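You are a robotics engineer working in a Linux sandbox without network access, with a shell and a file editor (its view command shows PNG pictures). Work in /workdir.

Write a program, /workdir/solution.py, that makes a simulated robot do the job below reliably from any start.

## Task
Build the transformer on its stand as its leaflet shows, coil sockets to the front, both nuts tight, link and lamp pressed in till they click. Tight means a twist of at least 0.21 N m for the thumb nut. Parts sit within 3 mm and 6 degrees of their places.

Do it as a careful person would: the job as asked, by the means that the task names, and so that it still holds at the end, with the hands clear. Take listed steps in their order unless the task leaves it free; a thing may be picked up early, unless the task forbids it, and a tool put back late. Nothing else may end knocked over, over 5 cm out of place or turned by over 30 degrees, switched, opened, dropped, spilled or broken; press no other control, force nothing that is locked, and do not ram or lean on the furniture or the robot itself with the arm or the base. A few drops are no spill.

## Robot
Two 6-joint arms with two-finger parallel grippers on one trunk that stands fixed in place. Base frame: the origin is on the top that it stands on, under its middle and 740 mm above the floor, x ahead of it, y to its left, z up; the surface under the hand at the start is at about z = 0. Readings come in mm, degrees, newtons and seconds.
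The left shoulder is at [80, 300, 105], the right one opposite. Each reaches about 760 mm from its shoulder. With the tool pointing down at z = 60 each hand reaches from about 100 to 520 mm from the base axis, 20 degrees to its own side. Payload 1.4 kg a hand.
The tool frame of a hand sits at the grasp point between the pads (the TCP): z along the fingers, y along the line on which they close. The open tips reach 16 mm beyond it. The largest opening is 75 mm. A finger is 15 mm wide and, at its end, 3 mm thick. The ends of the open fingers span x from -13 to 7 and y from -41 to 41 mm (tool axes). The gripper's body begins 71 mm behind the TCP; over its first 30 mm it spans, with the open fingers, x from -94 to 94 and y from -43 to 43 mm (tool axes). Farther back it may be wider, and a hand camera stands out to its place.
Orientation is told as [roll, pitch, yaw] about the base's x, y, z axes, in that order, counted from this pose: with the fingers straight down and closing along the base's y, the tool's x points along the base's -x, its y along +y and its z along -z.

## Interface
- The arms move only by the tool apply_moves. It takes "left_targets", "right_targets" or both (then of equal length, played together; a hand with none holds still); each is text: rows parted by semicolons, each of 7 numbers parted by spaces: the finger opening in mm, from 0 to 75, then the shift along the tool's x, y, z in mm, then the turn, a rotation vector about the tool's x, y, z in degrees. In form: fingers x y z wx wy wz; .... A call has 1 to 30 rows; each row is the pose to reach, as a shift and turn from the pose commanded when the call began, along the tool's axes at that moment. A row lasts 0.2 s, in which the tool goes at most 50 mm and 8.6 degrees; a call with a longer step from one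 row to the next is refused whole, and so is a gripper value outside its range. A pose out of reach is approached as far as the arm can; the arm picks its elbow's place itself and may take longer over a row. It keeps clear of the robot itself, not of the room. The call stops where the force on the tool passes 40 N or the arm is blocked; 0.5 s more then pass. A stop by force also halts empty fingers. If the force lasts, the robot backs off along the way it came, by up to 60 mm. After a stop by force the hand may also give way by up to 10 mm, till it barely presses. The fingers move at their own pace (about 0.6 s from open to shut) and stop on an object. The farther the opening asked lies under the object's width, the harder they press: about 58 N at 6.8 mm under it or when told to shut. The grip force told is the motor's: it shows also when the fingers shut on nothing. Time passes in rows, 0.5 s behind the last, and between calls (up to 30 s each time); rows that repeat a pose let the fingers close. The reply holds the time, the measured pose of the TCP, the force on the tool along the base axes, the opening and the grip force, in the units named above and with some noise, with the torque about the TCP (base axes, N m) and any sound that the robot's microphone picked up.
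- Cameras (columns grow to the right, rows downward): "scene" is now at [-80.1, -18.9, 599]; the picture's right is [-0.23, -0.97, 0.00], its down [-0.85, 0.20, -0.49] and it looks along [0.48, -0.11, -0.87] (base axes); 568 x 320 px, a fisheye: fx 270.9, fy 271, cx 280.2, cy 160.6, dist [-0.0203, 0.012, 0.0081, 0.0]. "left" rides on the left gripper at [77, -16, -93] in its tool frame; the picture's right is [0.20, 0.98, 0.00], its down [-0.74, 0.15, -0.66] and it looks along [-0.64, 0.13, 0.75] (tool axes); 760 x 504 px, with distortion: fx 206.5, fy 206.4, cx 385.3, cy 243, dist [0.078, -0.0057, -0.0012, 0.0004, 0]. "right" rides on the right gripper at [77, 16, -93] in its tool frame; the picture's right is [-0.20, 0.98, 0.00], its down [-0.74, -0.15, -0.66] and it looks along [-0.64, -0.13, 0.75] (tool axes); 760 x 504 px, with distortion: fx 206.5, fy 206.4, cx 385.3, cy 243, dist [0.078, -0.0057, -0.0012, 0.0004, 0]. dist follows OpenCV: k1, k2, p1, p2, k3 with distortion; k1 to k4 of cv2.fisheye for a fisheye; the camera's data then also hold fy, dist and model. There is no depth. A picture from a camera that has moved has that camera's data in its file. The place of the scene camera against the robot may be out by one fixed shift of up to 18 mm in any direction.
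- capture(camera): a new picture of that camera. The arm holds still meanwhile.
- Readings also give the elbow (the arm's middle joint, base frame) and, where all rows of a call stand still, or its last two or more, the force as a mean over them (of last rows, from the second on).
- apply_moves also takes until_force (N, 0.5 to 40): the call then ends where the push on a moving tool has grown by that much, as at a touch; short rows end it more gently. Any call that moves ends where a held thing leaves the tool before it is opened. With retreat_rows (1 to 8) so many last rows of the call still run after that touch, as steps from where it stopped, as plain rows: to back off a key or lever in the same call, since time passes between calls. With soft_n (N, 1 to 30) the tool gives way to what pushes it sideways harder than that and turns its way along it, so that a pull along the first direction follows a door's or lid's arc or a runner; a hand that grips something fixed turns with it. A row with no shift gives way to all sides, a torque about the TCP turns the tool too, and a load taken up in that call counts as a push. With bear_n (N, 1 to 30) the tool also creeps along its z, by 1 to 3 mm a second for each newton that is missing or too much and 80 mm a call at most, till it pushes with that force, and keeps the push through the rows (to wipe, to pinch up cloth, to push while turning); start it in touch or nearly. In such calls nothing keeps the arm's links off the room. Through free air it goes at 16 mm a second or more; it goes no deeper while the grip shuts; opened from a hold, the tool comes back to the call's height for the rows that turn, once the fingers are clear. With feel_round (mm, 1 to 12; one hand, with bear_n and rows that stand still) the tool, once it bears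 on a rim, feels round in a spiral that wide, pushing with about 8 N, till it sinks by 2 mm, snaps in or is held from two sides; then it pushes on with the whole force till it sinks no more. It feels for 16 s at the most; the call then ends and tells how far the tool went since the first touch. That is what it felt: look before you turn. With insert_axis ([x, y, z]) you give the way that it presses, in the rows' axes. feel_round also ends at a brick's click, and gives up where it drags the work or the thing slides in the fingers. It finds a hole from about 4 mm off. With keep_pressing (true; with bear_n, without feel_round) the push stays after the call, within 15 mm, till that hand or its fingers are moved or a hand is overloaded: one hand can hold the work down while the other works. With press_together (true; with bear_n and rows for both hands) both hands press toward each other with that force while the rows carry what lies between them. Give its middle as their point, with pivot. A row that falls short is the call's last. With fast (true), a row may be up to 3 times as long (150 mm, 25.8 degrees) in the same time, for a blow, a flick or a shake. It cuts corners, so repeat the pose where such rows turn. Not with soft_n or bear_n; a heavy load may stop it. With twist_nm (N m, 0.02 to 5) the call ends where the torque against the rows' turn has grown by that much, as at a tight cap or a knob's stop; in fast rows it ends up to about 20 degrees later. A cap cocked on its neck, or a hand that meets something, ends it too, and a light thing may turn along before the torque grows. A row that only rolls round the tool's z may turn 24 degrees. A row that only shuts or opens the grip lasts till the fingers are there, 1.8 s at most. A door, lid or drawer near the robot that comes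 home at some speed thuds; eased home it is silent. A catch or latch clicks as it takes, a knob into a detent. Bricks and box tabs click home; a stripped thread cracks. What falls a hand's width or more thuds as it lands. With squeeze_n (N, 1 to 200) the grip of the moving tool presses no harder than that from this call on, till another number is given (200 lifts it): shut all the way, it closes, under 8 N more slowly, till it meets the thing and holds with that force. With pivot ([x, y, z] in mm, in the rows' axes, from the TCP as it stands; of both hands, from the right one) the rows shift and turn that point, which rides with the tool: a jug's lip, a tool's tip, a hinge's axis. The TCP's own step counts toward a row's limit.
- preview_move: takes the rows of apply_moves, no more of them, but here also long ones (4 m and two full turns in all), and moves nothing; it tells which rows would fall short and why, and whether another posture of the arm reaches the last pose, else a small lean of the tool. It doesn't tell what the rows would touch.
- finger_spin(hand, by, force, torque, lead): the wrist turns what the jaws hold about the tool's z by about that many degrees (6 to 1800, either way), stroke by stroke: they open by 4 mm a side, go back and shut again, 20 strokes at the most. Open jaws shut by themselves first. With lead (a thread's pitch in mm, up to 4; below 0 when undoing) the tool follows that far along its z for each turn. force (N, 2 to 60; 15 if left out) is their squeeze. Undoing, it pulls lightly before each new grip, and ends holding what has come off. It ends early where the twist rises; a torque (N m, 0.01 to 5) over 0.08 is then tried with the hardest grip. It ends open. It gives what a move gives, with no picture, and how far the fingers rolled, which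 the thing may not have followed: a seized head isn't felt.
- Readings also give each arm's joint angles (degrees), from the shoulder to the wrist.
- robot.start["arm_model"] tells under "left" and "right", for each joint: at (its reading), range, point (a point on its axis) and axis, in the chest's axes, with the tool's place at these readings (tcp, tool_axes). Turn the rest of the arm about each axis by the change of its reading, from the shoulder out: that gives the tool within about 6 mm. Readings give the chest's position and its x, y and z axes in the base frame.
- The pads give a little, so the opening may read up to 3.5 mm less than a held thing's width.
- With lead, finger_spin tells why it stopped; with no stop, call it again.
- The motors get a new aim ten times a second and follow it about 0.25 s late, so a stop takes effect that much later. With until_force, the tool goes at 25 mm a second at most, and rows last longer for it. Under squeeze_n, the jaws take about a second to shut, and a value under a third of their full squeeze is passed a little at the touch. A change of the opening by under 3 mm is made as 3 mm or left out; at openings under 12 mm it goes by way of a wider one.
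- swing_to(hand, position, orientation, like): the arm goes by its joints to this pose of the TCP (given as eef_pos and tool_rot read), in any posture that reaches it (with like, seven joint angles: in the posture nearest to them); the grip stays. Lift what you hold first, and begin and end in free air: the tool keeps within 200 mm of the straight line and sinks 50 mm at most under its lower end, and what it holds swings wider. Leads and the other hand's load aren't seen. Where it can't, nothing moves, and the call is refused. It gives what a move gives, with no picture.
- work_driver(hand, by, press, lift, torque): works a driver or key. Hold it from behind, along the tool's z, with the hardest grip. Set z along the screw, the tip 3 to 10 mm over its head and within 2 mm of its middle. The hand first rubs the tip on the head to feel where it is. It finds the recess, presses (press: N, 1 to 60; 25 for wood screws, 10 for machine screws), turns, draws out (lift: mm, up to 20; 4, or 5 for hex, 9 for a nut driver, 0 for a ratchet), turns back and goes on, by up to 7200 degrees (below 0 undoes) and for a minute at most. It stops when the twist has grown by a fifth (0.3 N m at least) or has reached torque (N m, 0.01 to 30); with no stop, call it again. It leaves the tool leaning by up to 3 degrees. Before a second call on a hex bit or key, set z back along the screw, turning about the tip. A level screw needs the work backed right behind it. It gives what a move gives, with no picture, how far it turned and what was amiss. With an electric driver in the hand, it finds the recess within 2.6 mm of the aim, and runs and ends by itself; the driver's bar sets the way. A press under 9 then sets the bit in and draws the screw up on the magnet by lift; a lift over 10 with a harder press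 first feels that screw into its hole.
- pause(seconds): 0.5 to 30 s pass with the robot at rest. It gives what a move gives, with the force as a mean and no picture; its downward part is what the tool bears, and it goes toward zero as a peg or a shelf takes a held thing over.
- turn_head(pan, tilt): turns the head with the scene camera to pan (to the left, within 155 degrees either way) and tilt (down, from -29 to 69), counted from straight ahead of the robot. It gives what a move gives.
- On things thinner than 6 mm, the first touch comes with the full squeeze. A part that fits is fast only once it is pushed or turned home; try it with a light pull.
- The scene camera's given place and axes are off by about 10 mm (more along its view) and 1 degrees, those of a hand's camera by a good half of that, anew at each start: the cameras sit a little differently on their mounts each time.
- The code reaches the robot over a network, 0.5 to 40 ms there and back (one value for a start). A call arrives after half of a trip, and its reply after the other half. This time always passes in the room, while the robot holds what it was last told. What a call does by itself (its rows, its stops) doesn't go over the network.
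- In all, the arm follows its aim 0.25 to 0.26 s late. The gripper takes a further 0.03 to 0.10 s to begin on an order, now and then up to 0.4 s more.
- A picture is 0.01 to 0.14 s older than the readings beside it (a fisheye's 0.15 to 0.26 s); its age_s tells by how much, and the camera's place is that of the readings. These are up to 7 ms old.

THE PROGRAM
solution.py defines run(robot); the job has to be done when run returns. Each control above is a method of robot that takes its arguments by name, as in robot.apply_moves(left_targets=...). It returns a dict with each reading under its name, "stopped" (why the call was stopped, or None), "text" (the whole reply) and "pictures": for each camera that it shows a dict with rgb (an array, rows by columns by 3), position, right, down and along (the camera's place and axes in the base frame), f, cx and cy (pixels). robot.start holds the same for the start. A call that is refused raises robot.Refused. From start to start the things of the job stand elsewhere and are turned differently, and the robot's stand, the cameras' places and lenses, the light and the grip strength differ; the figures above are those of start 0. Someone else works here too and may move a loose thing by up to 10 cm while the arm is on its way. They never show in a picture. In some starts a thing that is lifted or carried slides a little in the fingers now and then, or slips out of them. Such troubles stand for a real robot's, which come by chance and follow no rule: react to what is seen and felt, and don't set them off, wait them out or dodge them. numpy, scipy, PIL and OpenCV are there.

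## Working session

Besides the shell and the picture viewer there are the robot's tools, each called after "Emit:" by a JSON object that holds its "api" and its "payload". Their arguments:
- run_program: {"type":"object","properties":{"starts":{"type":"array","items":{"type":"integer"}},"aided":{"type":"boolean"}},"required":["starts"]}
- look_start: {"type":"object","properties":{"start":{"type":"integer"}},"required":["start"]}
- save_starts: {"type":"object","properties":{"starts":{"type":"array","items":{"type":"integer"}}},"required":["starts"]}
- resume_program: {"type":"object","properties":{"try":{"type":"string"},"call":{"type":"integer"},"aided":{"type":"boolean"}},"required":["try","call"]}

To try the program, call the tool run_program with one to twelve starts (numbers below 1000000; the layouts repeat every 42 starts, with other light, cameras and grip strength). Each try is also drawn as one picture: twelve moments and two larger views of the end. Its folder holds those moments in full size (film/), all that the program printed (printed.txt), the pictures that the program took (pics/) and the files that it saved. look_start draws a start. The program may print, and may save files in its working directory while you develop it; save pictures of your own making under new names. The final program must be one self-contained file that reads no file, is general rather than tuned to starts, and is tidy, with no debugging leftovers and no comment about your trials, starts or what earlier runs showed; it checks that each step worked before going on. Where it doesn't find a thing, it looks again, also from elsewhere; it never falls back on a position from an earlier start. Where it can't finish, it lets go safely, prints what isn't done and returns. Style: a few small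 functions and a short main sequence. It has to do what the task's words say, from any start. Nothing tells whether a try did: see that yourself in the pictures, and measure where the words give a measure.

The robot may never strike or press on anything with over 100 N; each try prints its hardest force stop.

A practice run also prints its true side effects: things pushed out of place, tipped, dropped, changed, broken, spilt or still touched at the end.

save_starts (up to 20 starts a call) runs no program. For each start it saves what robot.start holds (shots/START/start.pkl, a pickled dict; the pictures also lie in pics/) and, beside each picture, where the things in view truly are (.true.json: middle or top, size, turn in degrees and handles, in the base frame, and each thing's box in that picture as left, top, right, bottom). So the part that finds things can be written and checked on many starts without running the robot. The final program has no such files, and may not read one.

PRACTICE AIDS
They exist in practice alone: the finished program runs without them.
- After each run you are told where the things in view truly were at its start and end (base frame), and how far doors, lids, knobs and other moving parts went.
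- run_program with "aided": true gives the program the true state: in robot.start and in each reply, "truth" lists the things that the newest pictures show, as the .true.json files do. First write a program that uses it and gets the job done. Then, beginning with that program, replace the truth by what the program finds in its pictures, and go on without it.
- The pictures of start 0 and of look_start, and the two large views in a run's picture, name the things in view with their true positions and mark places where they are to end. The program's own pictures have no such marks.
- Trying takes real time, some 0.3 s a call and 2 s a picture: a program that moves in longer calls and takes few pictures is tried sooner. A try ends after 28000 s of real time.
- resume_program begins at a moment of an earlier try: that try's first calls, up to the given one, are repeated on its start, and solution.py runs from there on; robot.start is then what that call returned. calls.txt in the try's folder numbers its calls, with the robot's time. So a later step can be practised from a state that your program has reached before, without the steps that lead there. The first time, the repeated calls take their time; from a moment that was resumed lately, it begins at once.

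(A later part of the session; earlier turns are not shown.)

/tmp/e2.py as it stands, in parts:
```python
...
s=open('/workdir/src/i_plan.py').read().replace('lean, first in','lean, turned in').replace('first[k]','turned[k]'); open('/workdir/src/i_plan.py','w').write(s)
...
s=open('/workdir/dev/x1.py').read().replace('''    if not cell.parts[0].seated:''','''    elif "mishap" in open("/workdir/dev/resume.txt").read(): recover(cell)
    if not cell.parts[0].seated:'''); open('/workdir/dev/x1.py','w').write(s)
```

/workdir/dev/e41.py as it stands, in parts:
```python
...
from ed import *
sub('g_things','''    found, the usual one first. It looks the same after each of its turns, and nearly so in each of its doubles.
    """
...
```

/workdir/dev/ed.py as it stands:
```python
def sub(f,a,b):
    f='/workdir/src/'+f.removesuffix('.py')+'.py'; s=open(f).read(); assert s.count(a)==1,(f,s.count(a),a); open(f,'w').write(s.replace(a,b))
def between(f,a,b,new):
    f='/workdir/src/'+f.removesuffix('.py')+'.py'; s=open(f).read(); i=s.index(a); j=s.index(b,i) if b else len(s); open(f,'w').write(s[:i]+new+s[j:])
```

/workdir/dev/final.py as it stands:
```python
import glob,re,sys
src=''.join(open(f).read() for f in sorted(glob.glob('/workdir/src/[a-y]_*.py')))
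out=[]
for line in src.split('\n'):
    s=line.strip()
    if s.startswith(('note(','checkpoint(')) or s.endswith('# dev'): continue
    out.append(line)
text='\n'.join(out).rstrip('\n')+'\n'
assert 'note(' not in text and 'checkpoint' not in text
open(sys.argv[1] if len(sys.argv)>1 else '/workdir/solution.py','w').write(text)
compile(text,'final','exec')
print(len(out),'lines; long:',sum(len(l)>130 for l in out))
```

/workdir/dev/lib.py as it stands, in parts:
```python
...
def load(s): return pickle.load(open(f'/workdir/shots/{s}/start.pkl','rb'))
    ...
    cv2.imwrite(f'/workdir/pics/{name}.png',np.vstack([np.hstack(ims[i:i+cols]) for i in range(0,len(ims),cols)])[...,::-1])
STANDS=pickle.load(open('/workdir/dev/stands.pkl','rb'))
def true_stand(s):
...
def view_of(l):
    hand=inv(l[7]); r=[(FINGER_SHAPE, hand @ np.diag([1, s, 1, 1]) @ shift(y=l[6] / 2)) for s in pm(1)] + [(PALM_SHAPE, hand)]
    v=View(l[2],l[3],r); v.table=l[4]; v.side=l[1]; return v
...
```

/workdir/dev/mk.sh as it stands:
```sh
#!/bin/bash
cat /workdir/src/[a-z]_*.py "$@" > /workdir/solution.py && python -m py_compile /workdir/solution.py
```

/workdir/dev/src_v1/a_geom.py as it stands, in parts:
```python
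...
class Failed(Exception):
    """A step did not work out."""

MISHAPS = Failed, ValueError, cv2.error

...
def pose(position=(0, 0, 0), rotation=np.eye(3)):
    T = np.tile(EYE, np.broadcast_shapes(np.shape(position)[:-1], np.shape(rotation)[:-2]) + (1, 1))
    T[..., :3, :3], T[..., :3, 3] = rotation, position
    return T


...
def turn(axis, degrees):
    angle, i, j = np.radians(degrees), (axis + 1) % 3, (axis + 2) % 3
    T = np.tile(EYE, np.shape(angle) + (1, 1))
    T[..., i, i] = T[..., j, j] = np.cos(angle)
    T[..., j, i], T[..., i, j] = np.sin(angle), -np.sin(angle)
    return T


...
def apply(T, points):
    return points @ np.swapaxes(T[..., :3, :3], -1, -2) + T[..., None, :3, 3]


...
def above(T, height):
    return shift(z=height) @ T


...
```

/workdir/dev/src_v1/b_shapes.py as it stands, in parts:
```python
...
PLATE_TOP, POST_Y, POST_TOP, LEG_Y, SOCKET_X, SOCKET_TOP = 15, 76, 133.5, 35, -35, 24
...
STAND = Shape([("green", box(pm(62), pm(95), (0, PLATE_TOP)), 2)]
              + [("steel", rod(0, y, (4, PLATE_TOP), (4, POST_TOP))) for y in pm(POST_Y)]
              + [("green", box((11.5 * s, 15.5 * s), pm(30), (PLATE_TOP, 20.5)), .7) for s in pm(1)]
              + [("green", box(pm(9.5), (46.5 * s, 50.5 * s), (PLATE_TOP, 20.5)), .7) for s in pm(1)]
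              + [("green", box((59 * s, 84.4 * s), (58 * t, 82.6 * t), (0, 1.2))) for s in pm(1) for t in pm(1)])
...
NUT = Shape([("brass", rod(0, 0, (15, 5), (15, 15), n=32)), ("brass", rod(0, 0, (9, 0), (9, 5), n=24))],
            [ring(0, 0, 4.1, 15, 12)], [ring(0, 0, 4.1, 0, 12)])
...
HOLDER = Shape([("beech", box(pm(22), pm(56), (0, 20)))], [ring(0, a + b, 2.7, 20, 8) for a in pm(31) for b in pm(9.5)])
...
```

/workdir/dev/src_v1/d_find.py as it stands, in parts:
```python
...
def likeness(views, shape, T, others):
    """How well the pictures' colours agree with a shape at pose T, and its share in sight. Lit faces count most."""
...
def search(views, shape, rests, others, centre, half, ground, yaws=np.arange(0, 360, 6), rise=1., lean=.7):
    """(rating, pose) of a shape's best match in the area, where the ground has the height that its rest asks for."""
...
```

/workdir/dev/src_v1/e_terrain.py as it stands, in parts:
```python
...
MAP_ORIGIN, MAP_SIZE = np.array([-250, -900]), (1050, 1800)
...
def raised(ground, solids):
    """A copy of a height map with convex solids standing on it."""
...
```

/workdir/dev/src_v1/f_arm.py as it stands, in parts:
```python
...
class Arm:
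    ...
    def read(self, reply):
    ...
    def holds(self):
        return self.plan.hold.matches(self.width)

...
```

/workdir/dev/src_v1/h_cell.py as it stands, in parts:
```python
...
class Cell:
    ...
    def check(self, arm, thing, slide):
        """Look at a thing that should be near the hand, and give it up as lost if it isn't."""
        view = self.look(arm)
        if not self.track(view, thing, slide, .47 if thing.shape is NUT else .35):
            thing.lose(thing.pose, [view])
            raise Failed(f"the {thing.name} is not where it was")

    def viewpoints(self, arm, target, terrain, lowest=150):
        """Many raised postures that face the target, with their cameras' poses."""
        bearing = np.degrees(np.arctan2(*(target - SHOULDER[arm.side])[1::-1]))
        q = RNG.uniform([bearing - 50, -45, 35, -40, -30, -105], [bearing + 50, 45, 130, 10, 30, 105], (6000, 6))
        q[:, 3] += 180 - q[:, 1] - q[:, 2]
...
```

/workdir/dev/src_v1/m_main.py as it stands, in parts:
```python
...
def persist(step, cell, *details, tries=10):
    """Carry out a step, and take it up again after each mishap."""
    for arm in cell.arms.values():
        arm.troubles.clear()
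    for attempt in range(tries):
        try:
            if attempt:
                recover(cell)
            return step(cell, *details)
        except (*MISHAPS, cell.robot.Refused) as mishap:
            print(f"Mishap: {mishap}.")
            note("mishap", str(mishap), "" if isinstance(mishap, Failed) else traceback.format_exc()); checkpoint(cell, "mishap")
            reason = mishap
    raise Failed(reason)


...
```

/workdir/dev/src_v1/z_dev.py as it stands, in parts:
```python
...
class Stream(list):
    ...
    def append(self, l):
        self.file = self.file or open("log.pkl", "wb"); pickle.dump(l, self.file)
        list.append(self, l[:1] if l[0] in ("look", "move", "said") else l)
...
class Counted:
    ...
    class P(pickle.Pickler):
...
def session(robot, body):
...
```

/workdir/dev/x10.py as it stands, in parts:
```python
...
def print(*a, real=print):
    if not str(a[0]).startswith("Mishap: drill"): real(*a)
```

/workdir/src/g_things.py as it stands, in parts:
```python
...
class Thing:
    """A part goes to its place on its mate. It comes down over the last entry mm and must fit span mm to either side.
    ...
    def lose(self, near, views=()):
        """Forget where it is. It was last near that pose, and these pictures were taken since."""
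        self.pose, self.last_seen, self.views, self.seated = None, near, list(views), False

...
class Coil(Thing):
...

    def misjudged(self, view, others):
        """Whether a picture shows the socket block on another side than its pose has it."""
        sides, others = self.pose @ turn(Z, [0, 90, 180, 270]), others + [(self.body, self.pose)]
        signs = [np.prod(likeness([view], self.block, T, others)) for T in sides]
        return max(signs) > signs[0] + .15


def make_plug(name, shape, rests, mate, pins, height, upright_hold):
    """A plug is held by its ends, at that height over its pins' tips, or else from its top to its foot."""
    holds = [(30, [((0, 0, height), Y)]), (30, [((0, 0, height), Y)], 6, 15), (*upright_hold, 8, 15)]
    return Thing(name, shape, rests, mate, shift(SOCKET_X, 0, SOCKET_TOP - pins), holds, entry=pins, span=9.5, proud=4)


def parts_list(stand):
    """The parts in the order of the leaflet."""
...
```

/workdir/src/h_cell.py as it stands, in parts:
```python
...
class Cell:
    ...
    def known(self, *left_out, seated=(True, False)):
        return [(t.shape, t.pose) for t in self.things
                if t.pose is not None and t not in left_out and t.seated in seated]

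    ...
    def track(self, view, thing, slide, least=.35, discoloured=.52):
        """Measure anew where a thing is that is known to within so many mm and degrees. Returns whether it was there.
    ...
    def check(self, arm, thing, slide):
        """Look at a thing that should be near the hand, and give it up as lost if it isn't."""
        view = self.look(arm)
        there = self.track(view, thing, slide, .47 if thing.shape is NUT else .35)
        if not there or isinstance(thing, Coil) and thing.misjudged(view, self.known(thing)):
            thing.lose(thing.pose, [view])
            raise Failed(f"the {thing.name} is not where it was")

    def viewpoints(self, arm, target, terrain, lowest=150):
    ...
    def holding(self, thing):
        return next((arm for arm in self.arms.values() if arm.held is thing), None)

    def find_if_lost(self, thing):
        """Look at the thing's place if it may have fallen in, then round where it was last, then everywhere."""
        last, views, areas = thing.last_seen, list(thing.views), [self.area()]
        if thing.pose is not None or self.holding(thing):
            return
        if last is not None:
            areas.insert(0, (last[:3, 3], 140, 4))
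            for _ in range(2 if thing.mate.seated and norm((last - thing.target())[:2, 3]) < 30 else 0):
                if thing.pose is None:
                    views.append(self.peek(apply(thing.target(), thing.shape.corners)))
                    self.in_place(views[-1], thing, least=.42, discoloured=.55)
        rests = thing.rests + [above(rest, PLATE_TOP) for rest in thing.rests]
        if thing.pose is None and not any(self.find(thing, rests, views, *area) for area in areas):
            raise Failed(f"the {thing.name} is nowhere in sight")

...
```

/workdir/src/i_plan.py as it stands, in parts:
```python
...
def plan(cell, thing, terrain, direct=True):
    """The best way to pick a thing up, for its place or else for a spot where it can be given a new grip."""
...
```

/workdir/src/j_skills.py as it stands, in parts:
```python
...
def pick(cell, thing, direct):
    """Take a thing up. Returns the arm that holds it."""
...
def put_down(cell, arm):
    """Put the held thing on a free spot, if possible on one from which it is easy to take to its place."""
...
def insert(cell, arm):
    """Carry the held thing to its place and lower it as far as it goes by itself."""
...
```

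```bash
cd /workdir && cat > dev/e42.py <<'E'
import sys; sys.path.insert(0,'/workdir/dev')
from ed import *
between('g_things','    def misjudged(','def make_plug(','''    def turn_seen(self, view, others):
        """By how many degrees its pose must be turned to have the socket block where a picture shows it."""
        angles, others = [0, 90, 180, 270], others + [(self.body, self.pose)]
        signs = [np.prod(likeness([view], self.block, T, others)) for T in self.pose @ turn(Z, angles)]
        return angles[np.argmax(signs)] if max(signs) > signs[0] + .1 else 0


''')
sub('h_cell','''        there = self.track(view, thing, slide, .47 if thing.shape is NUT else .35)
        if not there or isinstance(thing, Coil) and thing.misjudged(view, self.known(thing)):
            thing.lose(thing.pose, [view])
            raise Failed(f"the {thing.name} is not where it was")
''','''        if not self.track(view, thing, slide, .47 if thing.shape is NUT else .35):
            thing.lose(thing.pose, [view])
            raise Failed(f"the {thing.name} is not where it was")
        angle = thing.turn_seen(view, self.known(thing)) if isinstance(thing, Coil) else 0
        if angle:
            thing.pose = thing.pose @ turn(Z, angle)
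            raise Failed(f"the {thing.name} has its sockets on another side")
''')
E
python dev/e42.py; for f in runs/0[23]*/printed.txt; do n=$(grep -c "nowhere in sight" $f); [ $n -gt 0 ] && echo $f $n $(grep -c -E "is built|DONE" $f); done | tr '\n' ';'; echo
cat > dev/t4.py <<'E'
exec(open('/workdir/dev/lib.py').read())
D=pickle.load(open('/workdir/dev/t1.pkl','rb'))
stand=Thing("stand",STAND); things={t.name:t for t in [stand,Thing("holder",HOLDER)]+parts_list(stand)}
for k,(name,centre,looks) in D.items():
    if 'coil' not in name or str(k) not in sys.argv[1:] and len(sys.argv)>1: continue
    t=things[name]; V=[view_of(l) for l in looks][:5]; P=dict(looks[-1][12]); others=[(things[n].shape,p) for n,p in P.items() if n!=name]
    ground=raised(np.zeros(MAP_SIZE,np.float32),[apply(P['stand'],STAND.solids[0][1])]); t0=time.time()
    r,T=search(V,t.shape,t.rests+[above(x,PLATE_TOP) for x in t.rests],others,np.array(centre,float),100,ground)
    print(k,name,centre,len(looks),round(r,2),None if T is None else (apply(T,t.shape.middle[None])[0],T[2,:3]),f'{time.time()-t0:.0f}s',flush=True)
E
export OMP_NUM_THREADS=1 OPENBLAS_NUM_THREADS=1; timeout 70 python dev/t4.py
```

```text
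runs/020_start18/printed.txt 2 0;runs/020_start5/printed.txt 4 0;runs/025_start4/printed.txt 3 0;runs/027_start17/printed.txt 1 1;runs/037_start127/printed.txt 3 0;runs/037_start141/printed.txt 3 0;runs/037_start161/printed.txt 9 0;runs/037_start166/printed.txt 10 0;runs/037_start179/printed.txt 9 0;runs/039_start262/printed.txt 6 0;runs/039_start278/printed.txt 6 0;
127 blue coil (263, 13, 30) 7 0.18 (array([243.48,  15.64,  23.81]), array([-0.01, -0.  , -1.  ])) 4s
161 blue coil (495, -67, 30) 14 0.01 (array([376.8 , -64.92,  37.62]), array([0., 0., 1.])) 8s
179 red coil (188, -73, 29) 14 0.15 (array([194.82, -74.01,  24.09]), array([-0.,  1., -0.])) 13s
```

```bash
cd /workdir && cat > dev/e43.py <<'E'
import sys; sys.path.insert(0,'/workdir/dev')
from ed import *
sub('a_geom','''MISHAPS = Failed''','''class NotFound(Failed):
    """A search of the whole bench, with new pictures from many sides, came to nothing."""


MISHAPS = Failed''')
sub('h_cell','''raise Failed(f"the {thing.name} is nowhere in sight")''','''raise NotFound(f"the {thing.name} is nowhere in sight")''')
E
python dev/e43.py; grep -n "def persist" -A20 src/m_main.py; grep "^ck" runs/036_start100/notes.txt | head -4
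python - <<'E'
import sys; sys.path.insert(0,'/workdir/dev')
from ed import *
sub('m_main','''        arm.troubles.clear()
    for attempt in range(tries):
''','''        arm.troubles.clear()
    mishaps = []
    while len(mishaps) < tries and sum(isinstance(mishap, NotFound) for mishap in mishaps) < 2:
''')
sub('m_main','            if attempt:\n','            if mishaps:\n')
sub('m_main','            reason = mishap\n','            mishaps.append(mishap)\n')
sub('m_main','    raise Failed(reason)\n','    raise Failed(mishaps[-1])\n')
E
grep -n "def persist" -A20 src/m_main.py
cat > dev/x11.py <<'E'
def body(robot, cell):
    t = cell.parts[1]; names = 'up face end end down tilt'.split()
    name = lambda T: names[np.argmax([r[Z, :3] @ T[Z, :3] for r in t.rests])]
    real_spots, real_onward, real_pick = free_spots, onward, pick
    g = globals()
    def loud_pick(cell, thing, direct):
        was = name(thing.pose); arm = real_pick(cell, thing, direct)
        print("picked", was, arm.side, t.holds.index(arm.plan.hold), round(arm.plan.cost), arm.plan.direct, round(arm.width, 1)); return arm
    g["pick"] = loud_pick
    t.pose = t.pose @ turn(Z, 90)
    for k in (1, 4):
        def spots(cell, thing, count=200):
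            thing.last_seen = thing.rests[1]; s = real_spots(cell, thing, 4 * count)
            return s[s[:, Z, :3] @ t.rests[k][Z, :3] > .9][:count]
        g["free_spots"], g["onward"] = spots, lambda cell, thing, s: np.zeros(len(s))
        def move(cell):
            cell.find_if_lost(t); put_down(cell, cell.holding(t) or pick(cell, t, False))
        persist(move, cell, tries=3); print("lies", name(t.pose), t.pose[:3, 3].round())
    g["free_spots"], g["onward"] = real_spots, real_onward
    t.lose(t.pose)
    persist(assemble, cell, t, tries=3); print("DONE")
def checkpoint(cell, label): pass
def run(robot): session(robot, body)
E
echo /workdir/runs/036_start100/ck_core.pkl > dev/resume.txt; dev/mk.sh dev/x11.py
```

```text
21:def persist(step, cell, *details, tries=10):
22-    """Carry out a step, and take it up again after each mishap."""
23-    for arm in cell.arms.values():
24-        arm.troubles.clear()
25-    for attempt in range(tries):
26-        try:
27-            if attempt:
28-                recover(cell)
29-            return step(cell, *details)
30-        except (*MISHAPS, cell.robot.Refused) as mishap:
31-            print(f"Mishap: {mishap}.")
32-            note("mishap", str(mishap), "" if isinstance(mishap, Failed) else traceback.format_exc()); checkpoint(cell, "mishap")
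33-            reason = mishap
34-    raise Failed(reason)
35-
36-
37-def get_bearings(cell):
38-    """Find the stand, calibrate each arm that can work at it, find the parts and map the bench."""
39-    cell.find_stand()
40-    views = []
41-    for side, arm in list(cell.arms.items()):
ck survey 68
ck core 101
ck red 141
ck blue 177
21:def persist(step, cell, *details, tries=10):
22-    """Carry out a step, and take it up again after each mishap."""
23-    for arm in cell.arms.values():
24-        arm.troubles.clear()
25-    mishaps = []
26-    while len(mishaps) < tries and sum(isinstance(mishap, NotFound) for mishap in mishaps) < 2:
27-        try:
28-            if mishaps:
29-                recover(cell)
30-            return step(cell, *details)
31-        except (*MISHAPS, cell.robot.Refused) as mishap:
32-            print(f"Mishap: {mishap}.")
33-            note("mishap", str(mishap), "" if isinstance(mishap, Failed) else traceback.format_exc()); checkpoint(cell, "mishap")
34-            mishaps.append(mishap)
35-    raise Failed(mishaps[-1])
36-
37-
38-def get_bearings(cell):
39-    """Find the stand, calibrate each arm that can work at it, find the parts and map the bench."""
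40-    cell.find_stand()
41-    views = []
```

Emit:
{"api": "resume_program", "payload": {"try": "036_start100", "call": 101, "aided": true}}

```text
start 100: the program ran to its end; ended at 567 s after 28 calls; force stops 0; side effects: none; picture: runs/040_start100/film.png
truly, at the start (base frame, mm): iron core middle [476.0, 199.0, 35.0], turned 104.0 degrees; red coil middle [225.0, -205.0, 23.0], turned -72.0 degrees; blue coil middle [135.0, -17.0, 23.0], turned 160.0 degrees; iron yoke middle [478.0, -271.0, 10.0], turned -85.0 degrees; clamp bar middle [449.0, 12.0, 6.0], turned -60.0 degrees; thumb nut middle [274.0, 167.0, 8.0], turned -115.0 degrees; thumb nut middle [252.0, -300.0, 8.0], turned -54.0 degrees; yellow bridging link middle [313.0, -288.0, 6.0], turned 112.0 degrees; white lamp block middle [548.0, -331.0, 8.0], turned 13.0 degrees; green patch lead middle [368.0, 267.0, 3.0]; small beech holder middle [380.0, -255.0, 10.0], turned -90.0 degrees; red patch lead middle [368.0, 345.0, 3.0]; green banana plug middle [261.0, 287.0, 6.0], turned -90.0 degrees; red banana plug middle [261.0, 325.0, 6.0], turned -90.0 degrees; green banana plug middle [261.0, 247.0, 6.0], turned -90.0 degrees; zero keycap middle [391.0, -441.0, 7.0], turned -120.0 degrees
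truly, at the end (base frame, mm): iron core middle [335.0, -70.0, 51.0], turned 90.0 degrees; red coil middle [228.0, -215.0, 23.0], turned -74.0 degrees; blue coil middle [135.0, -17.0, 23.0], turned 160.0 degrees; iron yoke middle [478.0, -271.0, 10.0], turned -85.0 degrees; clamp bar middle [449.0, 12.0, 6.0], turned -60.0 degrees; thumb nut middle [274.0, 167.0, 8.0], turned -115.0 degrees; thumb nut middle [252.0, -300.0, 8.0], turned -54.0 degrees; yellow bridging link middle [313.0, -288.0, 6.0], turned 112.0 degrees; white lamp block middle [548.0, -331.0, 8.0], turned 13.0 degrees; small beech holder middle [380.0, -255.0, 10.0], turned -90.0 degrees; five keycap middle [235.0, -441.0, 7.0], turned -114.0 degrees; minus keycap middle [288.0, -438.0, 7.0], turned -70.0 degrees; seven keycap middle [337.0, -438.0, 7.0], turned -69.0 degrees; zero keycap middle [391.0, -441.0, 7.0], turned -120.0 degrees; three keycap middle [234.0, -494.0, 7.0], turned -67.0 degrees; equals keycap middle [288.0, -496.0, 7.0], turned -62.0 degrees
Mishap: the red coil has its sockets on another side.
Mishap: the red coil had no room for a grip.
Mishap: the red coil had no room for a grip.
059, in body
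    persist(move, cell, tries=3); print("lies", name(t.pose), t.pose[:3, 3].round())
    ~~~~~~~^^^^^^^^^^^^^^^^^^^^^
  File "solution.py", line 1842, in persist
    raise Failed(mishaps[-1])
<run_path>.Failed: the red coil had no room for a grip

 []
cpu 32 rss 646
```

```bash
cd /workdir && python dev/final.py && python dev/unused.py solution.py; cp solution.py dev/final_v2.py; diff dev/final_v1.py solution.py
```

```text
1917 lines; long: 0
{'_', 'SIGMA', 'MEAN', 'NOISE', 'MARGINS'}
undefined set()
attrs never read set()
26a27,30
> class NotFound(Failed):
>     """A search of the whole bench, with new pictures from many sides, came to nothing."""
> 
> 
1129,1132c1133,1148
< def make_coil(colour, core, y):
<     rests, holds = UPRIGHT + ON_END + ON_FACE[:1] + UPSIDE_DOWN, [(48, [((0, 0, 42), X), ((0, 0, 42), Y)])]
<     return Thing(colour + " coil", coil_shape(colour), rests, core, shift(0, y, 20), holds, [0],
<                  entry=50, span=14, mass=.22)
---
> class Coil(Thing):
>     """A coil, whose socket block alone tells which way round it is. Head down, it is taken by its foot."""
> 
>     def __init__(self, colour, core, y):
>         rests = UPRIGHT + ON_FACE[:1] + ON_END + UPSIDE_DOWN + [turn(Y, -133.7)]
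>         holds = [(48, [((0, 0, 42), X), ((0, 0, 42), Y)]), (48, [((x, 0, 4), Y) for x in (0, 12)], 10, 200)]
>         super().__init__(colour + " coil", coil_shape(colour), rests, core, shift(0, y, 20), holds, [0],
>                          entry=50, span=14, mass=.22)
>         top, winding, block, foot = self.shape.solids
>         self.body, self.block = Shape([top, winding, foot]), Shape([block])
> 
>     def turn_seen(self, view, others):
>         """By how many degrees its pose must be turned to have the socket block where a picture shows it."""
>         angles, others = [0, 90, 180, 270], others + [(self.body, self.pose)]
>         signs = [np.prod(likeness([view], self.block, T, others)) for T in self.pose @ turn(Z, angles)]
>         return angles[np.argmax(signs)] if max(signs) > signs[0] + .1 else 0
1145c1161
<     red, blue = make_coil("red", core, LEG_Y), make_coil("blue", core, -LEG_Y)
---
>     red, blue = Coil("red", core, LEG_Y), Coil("blue", core, -LEG_Y)
1230a1247,1250
>         angle = thing.turn_seen(view, self.known(thing)) if isinstance(thing, Coil) else 0
>         if angle:
>             thing.pose = thing.pose @ turn(Z, angle)
>             raise Failed(f"the {thing.name} has its sockets on another side")
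1332c1352
<             raise Failed(f"the {thing.name} is nowhere in sight")
---
>             raise NotFound(f"the {thing.name} is nowhere in sight")
1400c1420
<     rests = thing.rests[:1] if usual else [rest for rest in thing.rests if rest[Z, Z] > -.9]
---
>     rests = thing.rests[:1] if usual else thing.rests[:-1] if thing.rests[-1][Z, Z] < -.5 else thing.rests
1419c1439
<     """For each spot, what it will cost to take the thing from there to its place."""
---
>     """For each spot, what it will cost to take the thing to its place: much if it needs yet another grip."""
1421,1422c1441,1444
<     return np.min([via(arm, hold, spots, arrival(arm, thing, hold, hold.grips, terrain).min(0) + hold.costs, terrain)[0]
<                    for arm in cell.arms.values()], 0)
---
>     costs = [via(arm, hold, spots, arrival(arm, thing, hold, hold.grips, terrain).min(0) + hold.costs, terrain)[0]
>              for arm in cell.arms.values()]
>     ups = np.array([(rest @ thing.turns[:2])[:, Z, :3] for rest in thing.rests])
>     return np.min([*costs, 500 + 80 * (ups @ spots[:, Z, :3].T).max(1).argmax(0)], 0)
1445c1467
<         rest = np.minimum(onward(cell, thing, spots), 500)
---
>         rest = onward(cell, thing, spots)
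1577c1599
<     spot = spots[(cost + np.minimum(onward(cell, thing, spots), 500)).argmin()]
---
>     spot = spots[(cost + onward(cell, thing, spots)).argmin()]
1786c1808,1809
<     for attempt in range(tries):
---
>     mishaps = []
>     while len(mishaps) < tries and sum(isinstance(mishap, NotFound) for mishap in mishaps) < 2:
1788c1811
<             if attempt:
---
>             if mishaps:
1793,1794c1816,1817
<             reason = mishap
<     raise Failed(reason)
---
>             mishaps.append(mishap)
>     raise Failed(mishaps[-1])
```

```bash
cd /workdir && stat -c '%y %n' runs/040_start100/* | cut -c12-19,36-; for d in runs/036_start1* runs/035_start4*; do echo $(stat -c '%y' $d/solution.py $d/ck_survey.pkl $d/ck_core.pkl $d/log.pkl | cut -c12-19) $(tail -1 $d/printed.txt); done; uptime; ps aux --sort=-%cpu | head -4 | cut -c1-160; cmp solution.py dev/final_v2.py
```

```text
00:00:00 runs/040_start100/calls.txt
12:30:49 runs/040_start100/film
00:00:00 runs/040_start100/film.png
12:30:15 runs/040_start100/log.pkl
12:30:15 runs/040_start100/notes.txt
12:29:53 runs/040_start100/pics
12:30:15 runs/040_start100/printed.txt
12:30:15 runs/040_start100/prof
12:17:43 runs/040_start100/solution.py
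05:42:55 06:02:25 06:04:16 06:33:54 cpu 409 rss 415
05:42:57 05:52:43 05:58:27 06:29:49 cpu 278 rss 514
05:43:29 05:54:44 05:56:22 06:21:24 cpu 223 rss 399
05:43:31 05:53:06 05:55:06 06:20:52 cpu 215 rss 393
05:42:56 05:56:07 05:57:25 06:23:39 cpu 251 rss 408
05:44:17 05:56:37 05:58:11 06:25:30 cpu 276 rss 397
05:42:57 05:52:52 05:54:47 06:24:09 cpu 220 rss 508
05:44:19 05:54:37 05:56:35 06:25:40 cpu 246 rss 405
05:43:28 05:54:58 05:56:31 06:24:00 cpu 242 rss 387
05:44:22 05:53:59 05:55:56 06:22:17 cpu 205 rss 382
05:44:23 05:54:36 05:57:05 06:21:44 cpu 204 rss 383
05:43:31 05:54:26 05:57:09 06:28:13 cpu 261 rss 499
04:58:43 05:03:26 05:05:48 05:32:28 cpu 146 rss 381
04:59:37 05:08:57 05:11:07 05:38:14 cpu 197 rss 410
04:58:10 05:01:53 05:05:01 05:34:18 cpu 162 rss 366
 12:31:09 up 22:31,  0 users,  load average: 0.12, 0.11, 0.25
USER       PID %CPU %MEM    VSZ   RSS TTY      STAT START   TIME COMMAND
agent    16488  6.6  0.0   5828  3072 ?        S    12:31   0:00 bash /dev/fd/3
root      6336  0.7  0.0      0     0 ?        I    Dec27   7:33 [kdamond.0]
```

Emit:
{"api": "run_program", "payload": {"starts": [304,320,299,333]}}

```text
start 304: the program ran to its end; ended at 1076 s after 716 calls; force stops 0; side effects: none; picture: runs/041_start304/film.png
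truly, at the start (base frame, mm): iron core middle [390.0, -20.0, 35.0], turned 153.0 degrees; red coil middle [294.0, -424.0, 23.0], turned -83.0 degrees; blue coil middle [136.0, -166.0, 23.0], turned -3.0 degrees; iron yoke middle [151.0, -456.0, 10.0], turned 152.0 degrees; clamp bar middle [467.0, -411.0, 6.0], turned 68.0 degrees; thumb nut middle [418.0, -104.0, 8.0], turned -159.0 degrees; thumb nut middle [290.0, -506.0, 8.0], turned 121.0 degrees; yellow bridging link middle [380.0, -425.0, 24.0], turned -97.0 degrees; white lamp block middle [341.0, -106.0, 8.0], turned 56.0 degrees; five keycap middle [235.0, -641.0, 7.0], turned -114.0 degrees; three keycap middle [234.0, -694.0, 7.0], turned -67.0 degrees; minus keycap middle [288.0, -638.0, 7.0], turned -70.0 degrees; equals keycap middle [288.0, -696.0, 7.0], turned -62.0 degrees; seven keycap middle [337.0, -638.0, 7.0], turned -69.0 degrees; red patch lead middle [368.0, 145.0, 3.0]; six keycap middle [338.0, -696.0, 7.0], turned -94.0 degrees
truly, at the end (base frame, mm): iron core middle [335.0, -270.0, 51.0], turned 90.0 degrees; red coil middle [325.0, -235.0, 59.0], turned -90.0 degrees; blue coil middle [325.0, -305.0, 59.0], turned -90.0 degrees; iron yoke middle [334.0, -270.0, 96.0], turned 89.0 degrees; clamp bar middle [335.0, -269.0, 112.0], turned -90.0 degrees; thumb nut middle [335.0, -194.0, 125.0], turned -170.0 degrees; thumb nut middle [335.0, -346.0, 125.0], turned 84.0 degrees; yellow bridging link middle [300.0, -235.0, 63.0], turned -89.0 degrees; white lamp block middle [300.0, -305.0, 70.0], turned 88.0 degrees; five keycap middle [235.0, -641.0, 7.0], turned -114.0 degrees; minus keycap middle [288.0, -638.0, 7.0], turned -70.0 degrees; three keycap middle [234.0, -694.0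, 7.0], turned -67.0 degrees; seven keycap middle [337.0, -638.0, 7.0], turned -69.0 degrees; small beech holder middle [376.0, -456.0, 10.0], turned -97.0 degrees; equals keycap middle [288.0, -696.0, 7.0], turned -62.0 degrees; six keycap middle [338.0, -696.0, 7.0], turned -94.0 degrees
Mishap: the lamp is not seen to sit in its place.
The transformer is built.

start 320: the program ran to its end; ended at 1346 s after 856 calls; force stops 0; side effects: none; picture: runs/041_start320/film.png
truly, at the start (base frame, mm): iron core middle [179.0, -141.0, 35.0], turned 70.0 degrees; red coil middle [241.0, -330.0, 23.0], turned -88.0 degrees; blue coil middle [237.0, 36.0, 23.0], turned 7.0 degrees; iron yoke middle [459.0, -433.0, 10.0], turned 52.0 degrees; clamp bar middle [455.0, -125.0, 6.0], turned -75.0 degrees; thumb nut middle [409.0, 71.0, 8.0], turned 165.0 degrees; thumb nut middle [259.0, -390.0, 8.0], turned -163.0 degrees; yellow bridging link middle [317.0, -306.0, 6.0], turned -68.0 degrees; white lamp block middle [314.0, -407.0, 8.0], turned -142.0 degrees; small beech holder middle [380.0, -355.0, 10.0], turned -90.0 degrees; red patch lead middle [368.0, 245.0, 3.0]; green patch lead middle [368.0, 167.0, 3.0]; red banana plug middle [261.0, 265.0, 6.0], turned -90.0 degrees; red banana plug middle [261.0, 225.0, 6.0], turned -90.0 degrees; green banana plug middle [261.0, 187.0, 6.0], turned -90.0 degrees; green banana plug middle [261.0, 147.0, 6.0], turned -90.0 degrees
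truly, at the end (base frame, mm): iron core middle [335.0, -170.0, 51.0], turned 90.0 degrees; red coil middle [324.0, -135.0, 59.0], turned -90.0 degrees; blue coil middle [325.0, -205.0, 59.0], turned -90.0 degrees; iron yoke middle [336.0, -170.0, 96.0], turned 90.0 degrees; clamp bar middle [335.0, -171.0, 112.0], turned -90.0 degrees; thumb nut middle [335.0, -246.0, 125.0], turned 95.0 degrees; thumb nut middle [335.0, -94.0, 125.0], turned -77.0 degrees; yellow bridging link middle [299.0, -135.0, 63.0], turned 92.0 degrees; white lamp block middle [300.0, -205.0, 70.0], turned 89.0 degrees; five keycap middle [235.0, -541.0, 7.0], turned -114.0 degrees; three keycap middle [234.0, -594.0, 7.0], turned -67.0 degrees; minus keycap middle [288.0, -538.0, 7.0], turned -70.0 degrees; equals keycap middle [288.0, -596.0, 7.0], turned -62.0 degrees; seven keycap middle [337.0, -538.0, 7.0], turned -69.0 degrees; six keycap middle [338.0, -596.0, 7.0], turned -94.0 degrees; zero keycap middle [391.0, -541.0, 7.0], turned -120.0 degrees
The transformer is built.

start 299: the program ran to its end; ended at 1320 s after 840 calls; force stops 0; side effects: none; picture: runs/041_start299/film.png
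truly, at the start (base frame, mm): iron core middle [359.0, 177.0, 35.0], turned -86.0 degrees; red coil middle [178.0, -118.0, 23.0], turned -60.0 degrees; blue coil middle [247.0, 72.0, 23.0], turned -75.0 degrees; iron yoke middle [527.0, -309.0, 10.0], turned -16.0 degrees; clamp bar middle [460.0, -163.0, 6.0], turned -106.0 degrees; thumb nut middle [470.0, -18.0, 8.0], turned 28.0 degrees; thumb nut middle [173.0, -214.0, 8.0], turned -139.0 degrees; yellow bridging link middle [352.0, -232.0, 24.0], turned -88.0 degrees; white lamp block middle [215.0, -356.0, 8.0], turned 123.0 degrees; green patch lead middle [368.0, 267.0, 3.0]; small beech holder middle [353.0, -263.0, 10.0], turned -88.0 degrees; red patch lead middle [368.0, 345.0, 3.0]; green banana plug middle [261.0, 287.0, 6.0], turned -90.0 degrees; red banana plug middle [261.0, 325.0, 6.0], turned -90.0 degrees; green banana plug middle [261.0, 247.0, 6.0], turned -90.0 degrees; red banana plug middle [261.0, 365.0, 6.0], turned -90.0 degrees
truly, at the end (base frame, mm): iron core middle [335.0, -70.0, 51.0], turned -90.0 degrees; red coil middle [325.0, -35.0, 59.0], turned -90.0 degrees; blue coil middle [325.0, -105.0, 59.0], turned -90.0 degrees; iron yoke middle [336.0, -69.0, 96.0], turned 90.0 degrees; clamp bar middle [336.0, -70.0, 112.0], turned -90.0 degrees; thumb nut middle [335.0, 6.0, 125.0], turned -13.0 degrees; thumb nut middle [335.0, -146.0, 125.0], turned 90.0 degrees; yellow bridging link middle [300.0, -35.0, 63.0], turned -90.0 degrees; white lamp block middle [300.0, -106.0, 70.0], turned 91.0 degrees; three keycap middle [234.0, -494.0, 7.0], turned -67.0 degrees; five keycap middle [235.0, -441.0, 7.0], turned -114.0 degrees; equals keycap middle [288.0, -496.0, 7.0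], turned -62.0 degrees; minus keycap middle [288.0, -438.0, 7.0], turned -70.0 degrees; six keycap middle [338.0, -496.0, 7.0], turned -94.0 degrees; seven keycap middle [337.0, -438.0, 7.0], turned -69.0 degrees; kit calculator case middle [340.0, -630.0, 18.0], turned -90.0 degrees
The transformer is built.

start 333: the program ran to its end; ended at 1339 s after 801 calls; force stops 0; side effects: none; picture: runs/041_start333/film.png
truly, at the start (base frame, mm): iron core middle [440.0, 197.0, 35.0], turned 88.0 degrees; red coil middle [179.0, -210.0, 23.0], turned -106.0 degrees; blue coil middle [174.0, 38.0, 23.0], turned 118.0 degrees; iron yoke middle [463.0, -288.0, 10.0], turned -83.0 degrees; clamp bar middle [466.0, 43.0, 6.0], turned -97.0 degrees; thumb nut middle [379.0, 95.0, 8.0], turned 58.0 degrees; thumb nut middle [259.0, -234.0, 8.0], turned -175.0 degrees; yellow bridging link middle [364.0, -253.0, 24.0], turned -94.0 degrees; white lamp block middle [212.0, -128.0, 8.0], turned -30.0 degrees; small beech holder middle [362.0, -284.0, 10.0], turned -94.0 degrees; green patch lead middle [368.0, 267.0, 3.0]; red patch lead middle [368.0, 345.0, 3.0]; green banana plug middle [261.0, 287.0, 6.0], turned -90.0 degrees; red banana plug middle [261.0, 325.0, 6.0], turned -90.0 degrees; green banana plug middle [261.0, 247.0, 6.0], turned -90.0 degrees; zero keycap middle [391.0, -441.0, 7.0], turned -120.0 degrees
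truly, at the end (base frame, mm): iron core middle [335.0, -70.0, 51.0], turned 90.0 degrees; red coil middle [325.0, -35.0, 59.0], turned -90.0 degrees; blue coil middle [325.0, -105.0, 59.0], turned -90.0 degrees; iron yoke middle [336.0, -70.0, 96.0], turned 90.0 degrees; clamp bar middle [336.0, -70.0, 112.0], turned -90.0 degrees; thumb nut middle [335.0, -146.0, 125.0], turned 48.0 degrees; thumb nut middle [335.0, 6.0, 125.0], turned 131.0 degrees; yellow bridging link middle [300.0, -35.0, 63.0], turned -90.0 degrees; white lamp block middle [300.0, -105.0, 70.0], turned 89.0 degrees; five keycap middle [235.0, -441.0, 7.0], turned -114.0 degrees; equals keycap middle [288.0, -496.0, 7.0], turned -62.0 degrees; minus keycap middle [288.0, -438.0, 7.0], turned -70.0 degrees; six keycap middle [338.0, -496.0, 7.0], turned -94.0 degrees; kit calculator case middle [340.0, -630.0, 18.0], turned -90.0 degrees; red banana plug middle [261.0, 365.0, 6.0], turned -90.0 degrees; seven keycap middle [337.0, -438.0, 7.0], turned -69.0 degrees
The transformer is built.
```

```bash
cd /workdir && cmp solution.py dev/final_v2.py && cmp solution.py runs/041_start304/solution.py && echo "solution.py is the file just run"; grep -h "held thing left" runs/038_*/printed.txt | wc -l; grep -c "held thing left" runs/039_*/printed.txt runs/041_*/printed.txt | grep -v ':0'
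```

```text
solution.py is the file just run
1
runs/039_start260/printed.txt:1
runs/039_start262/printed.txt:2
runs/039_start287/printed.txt:1
```

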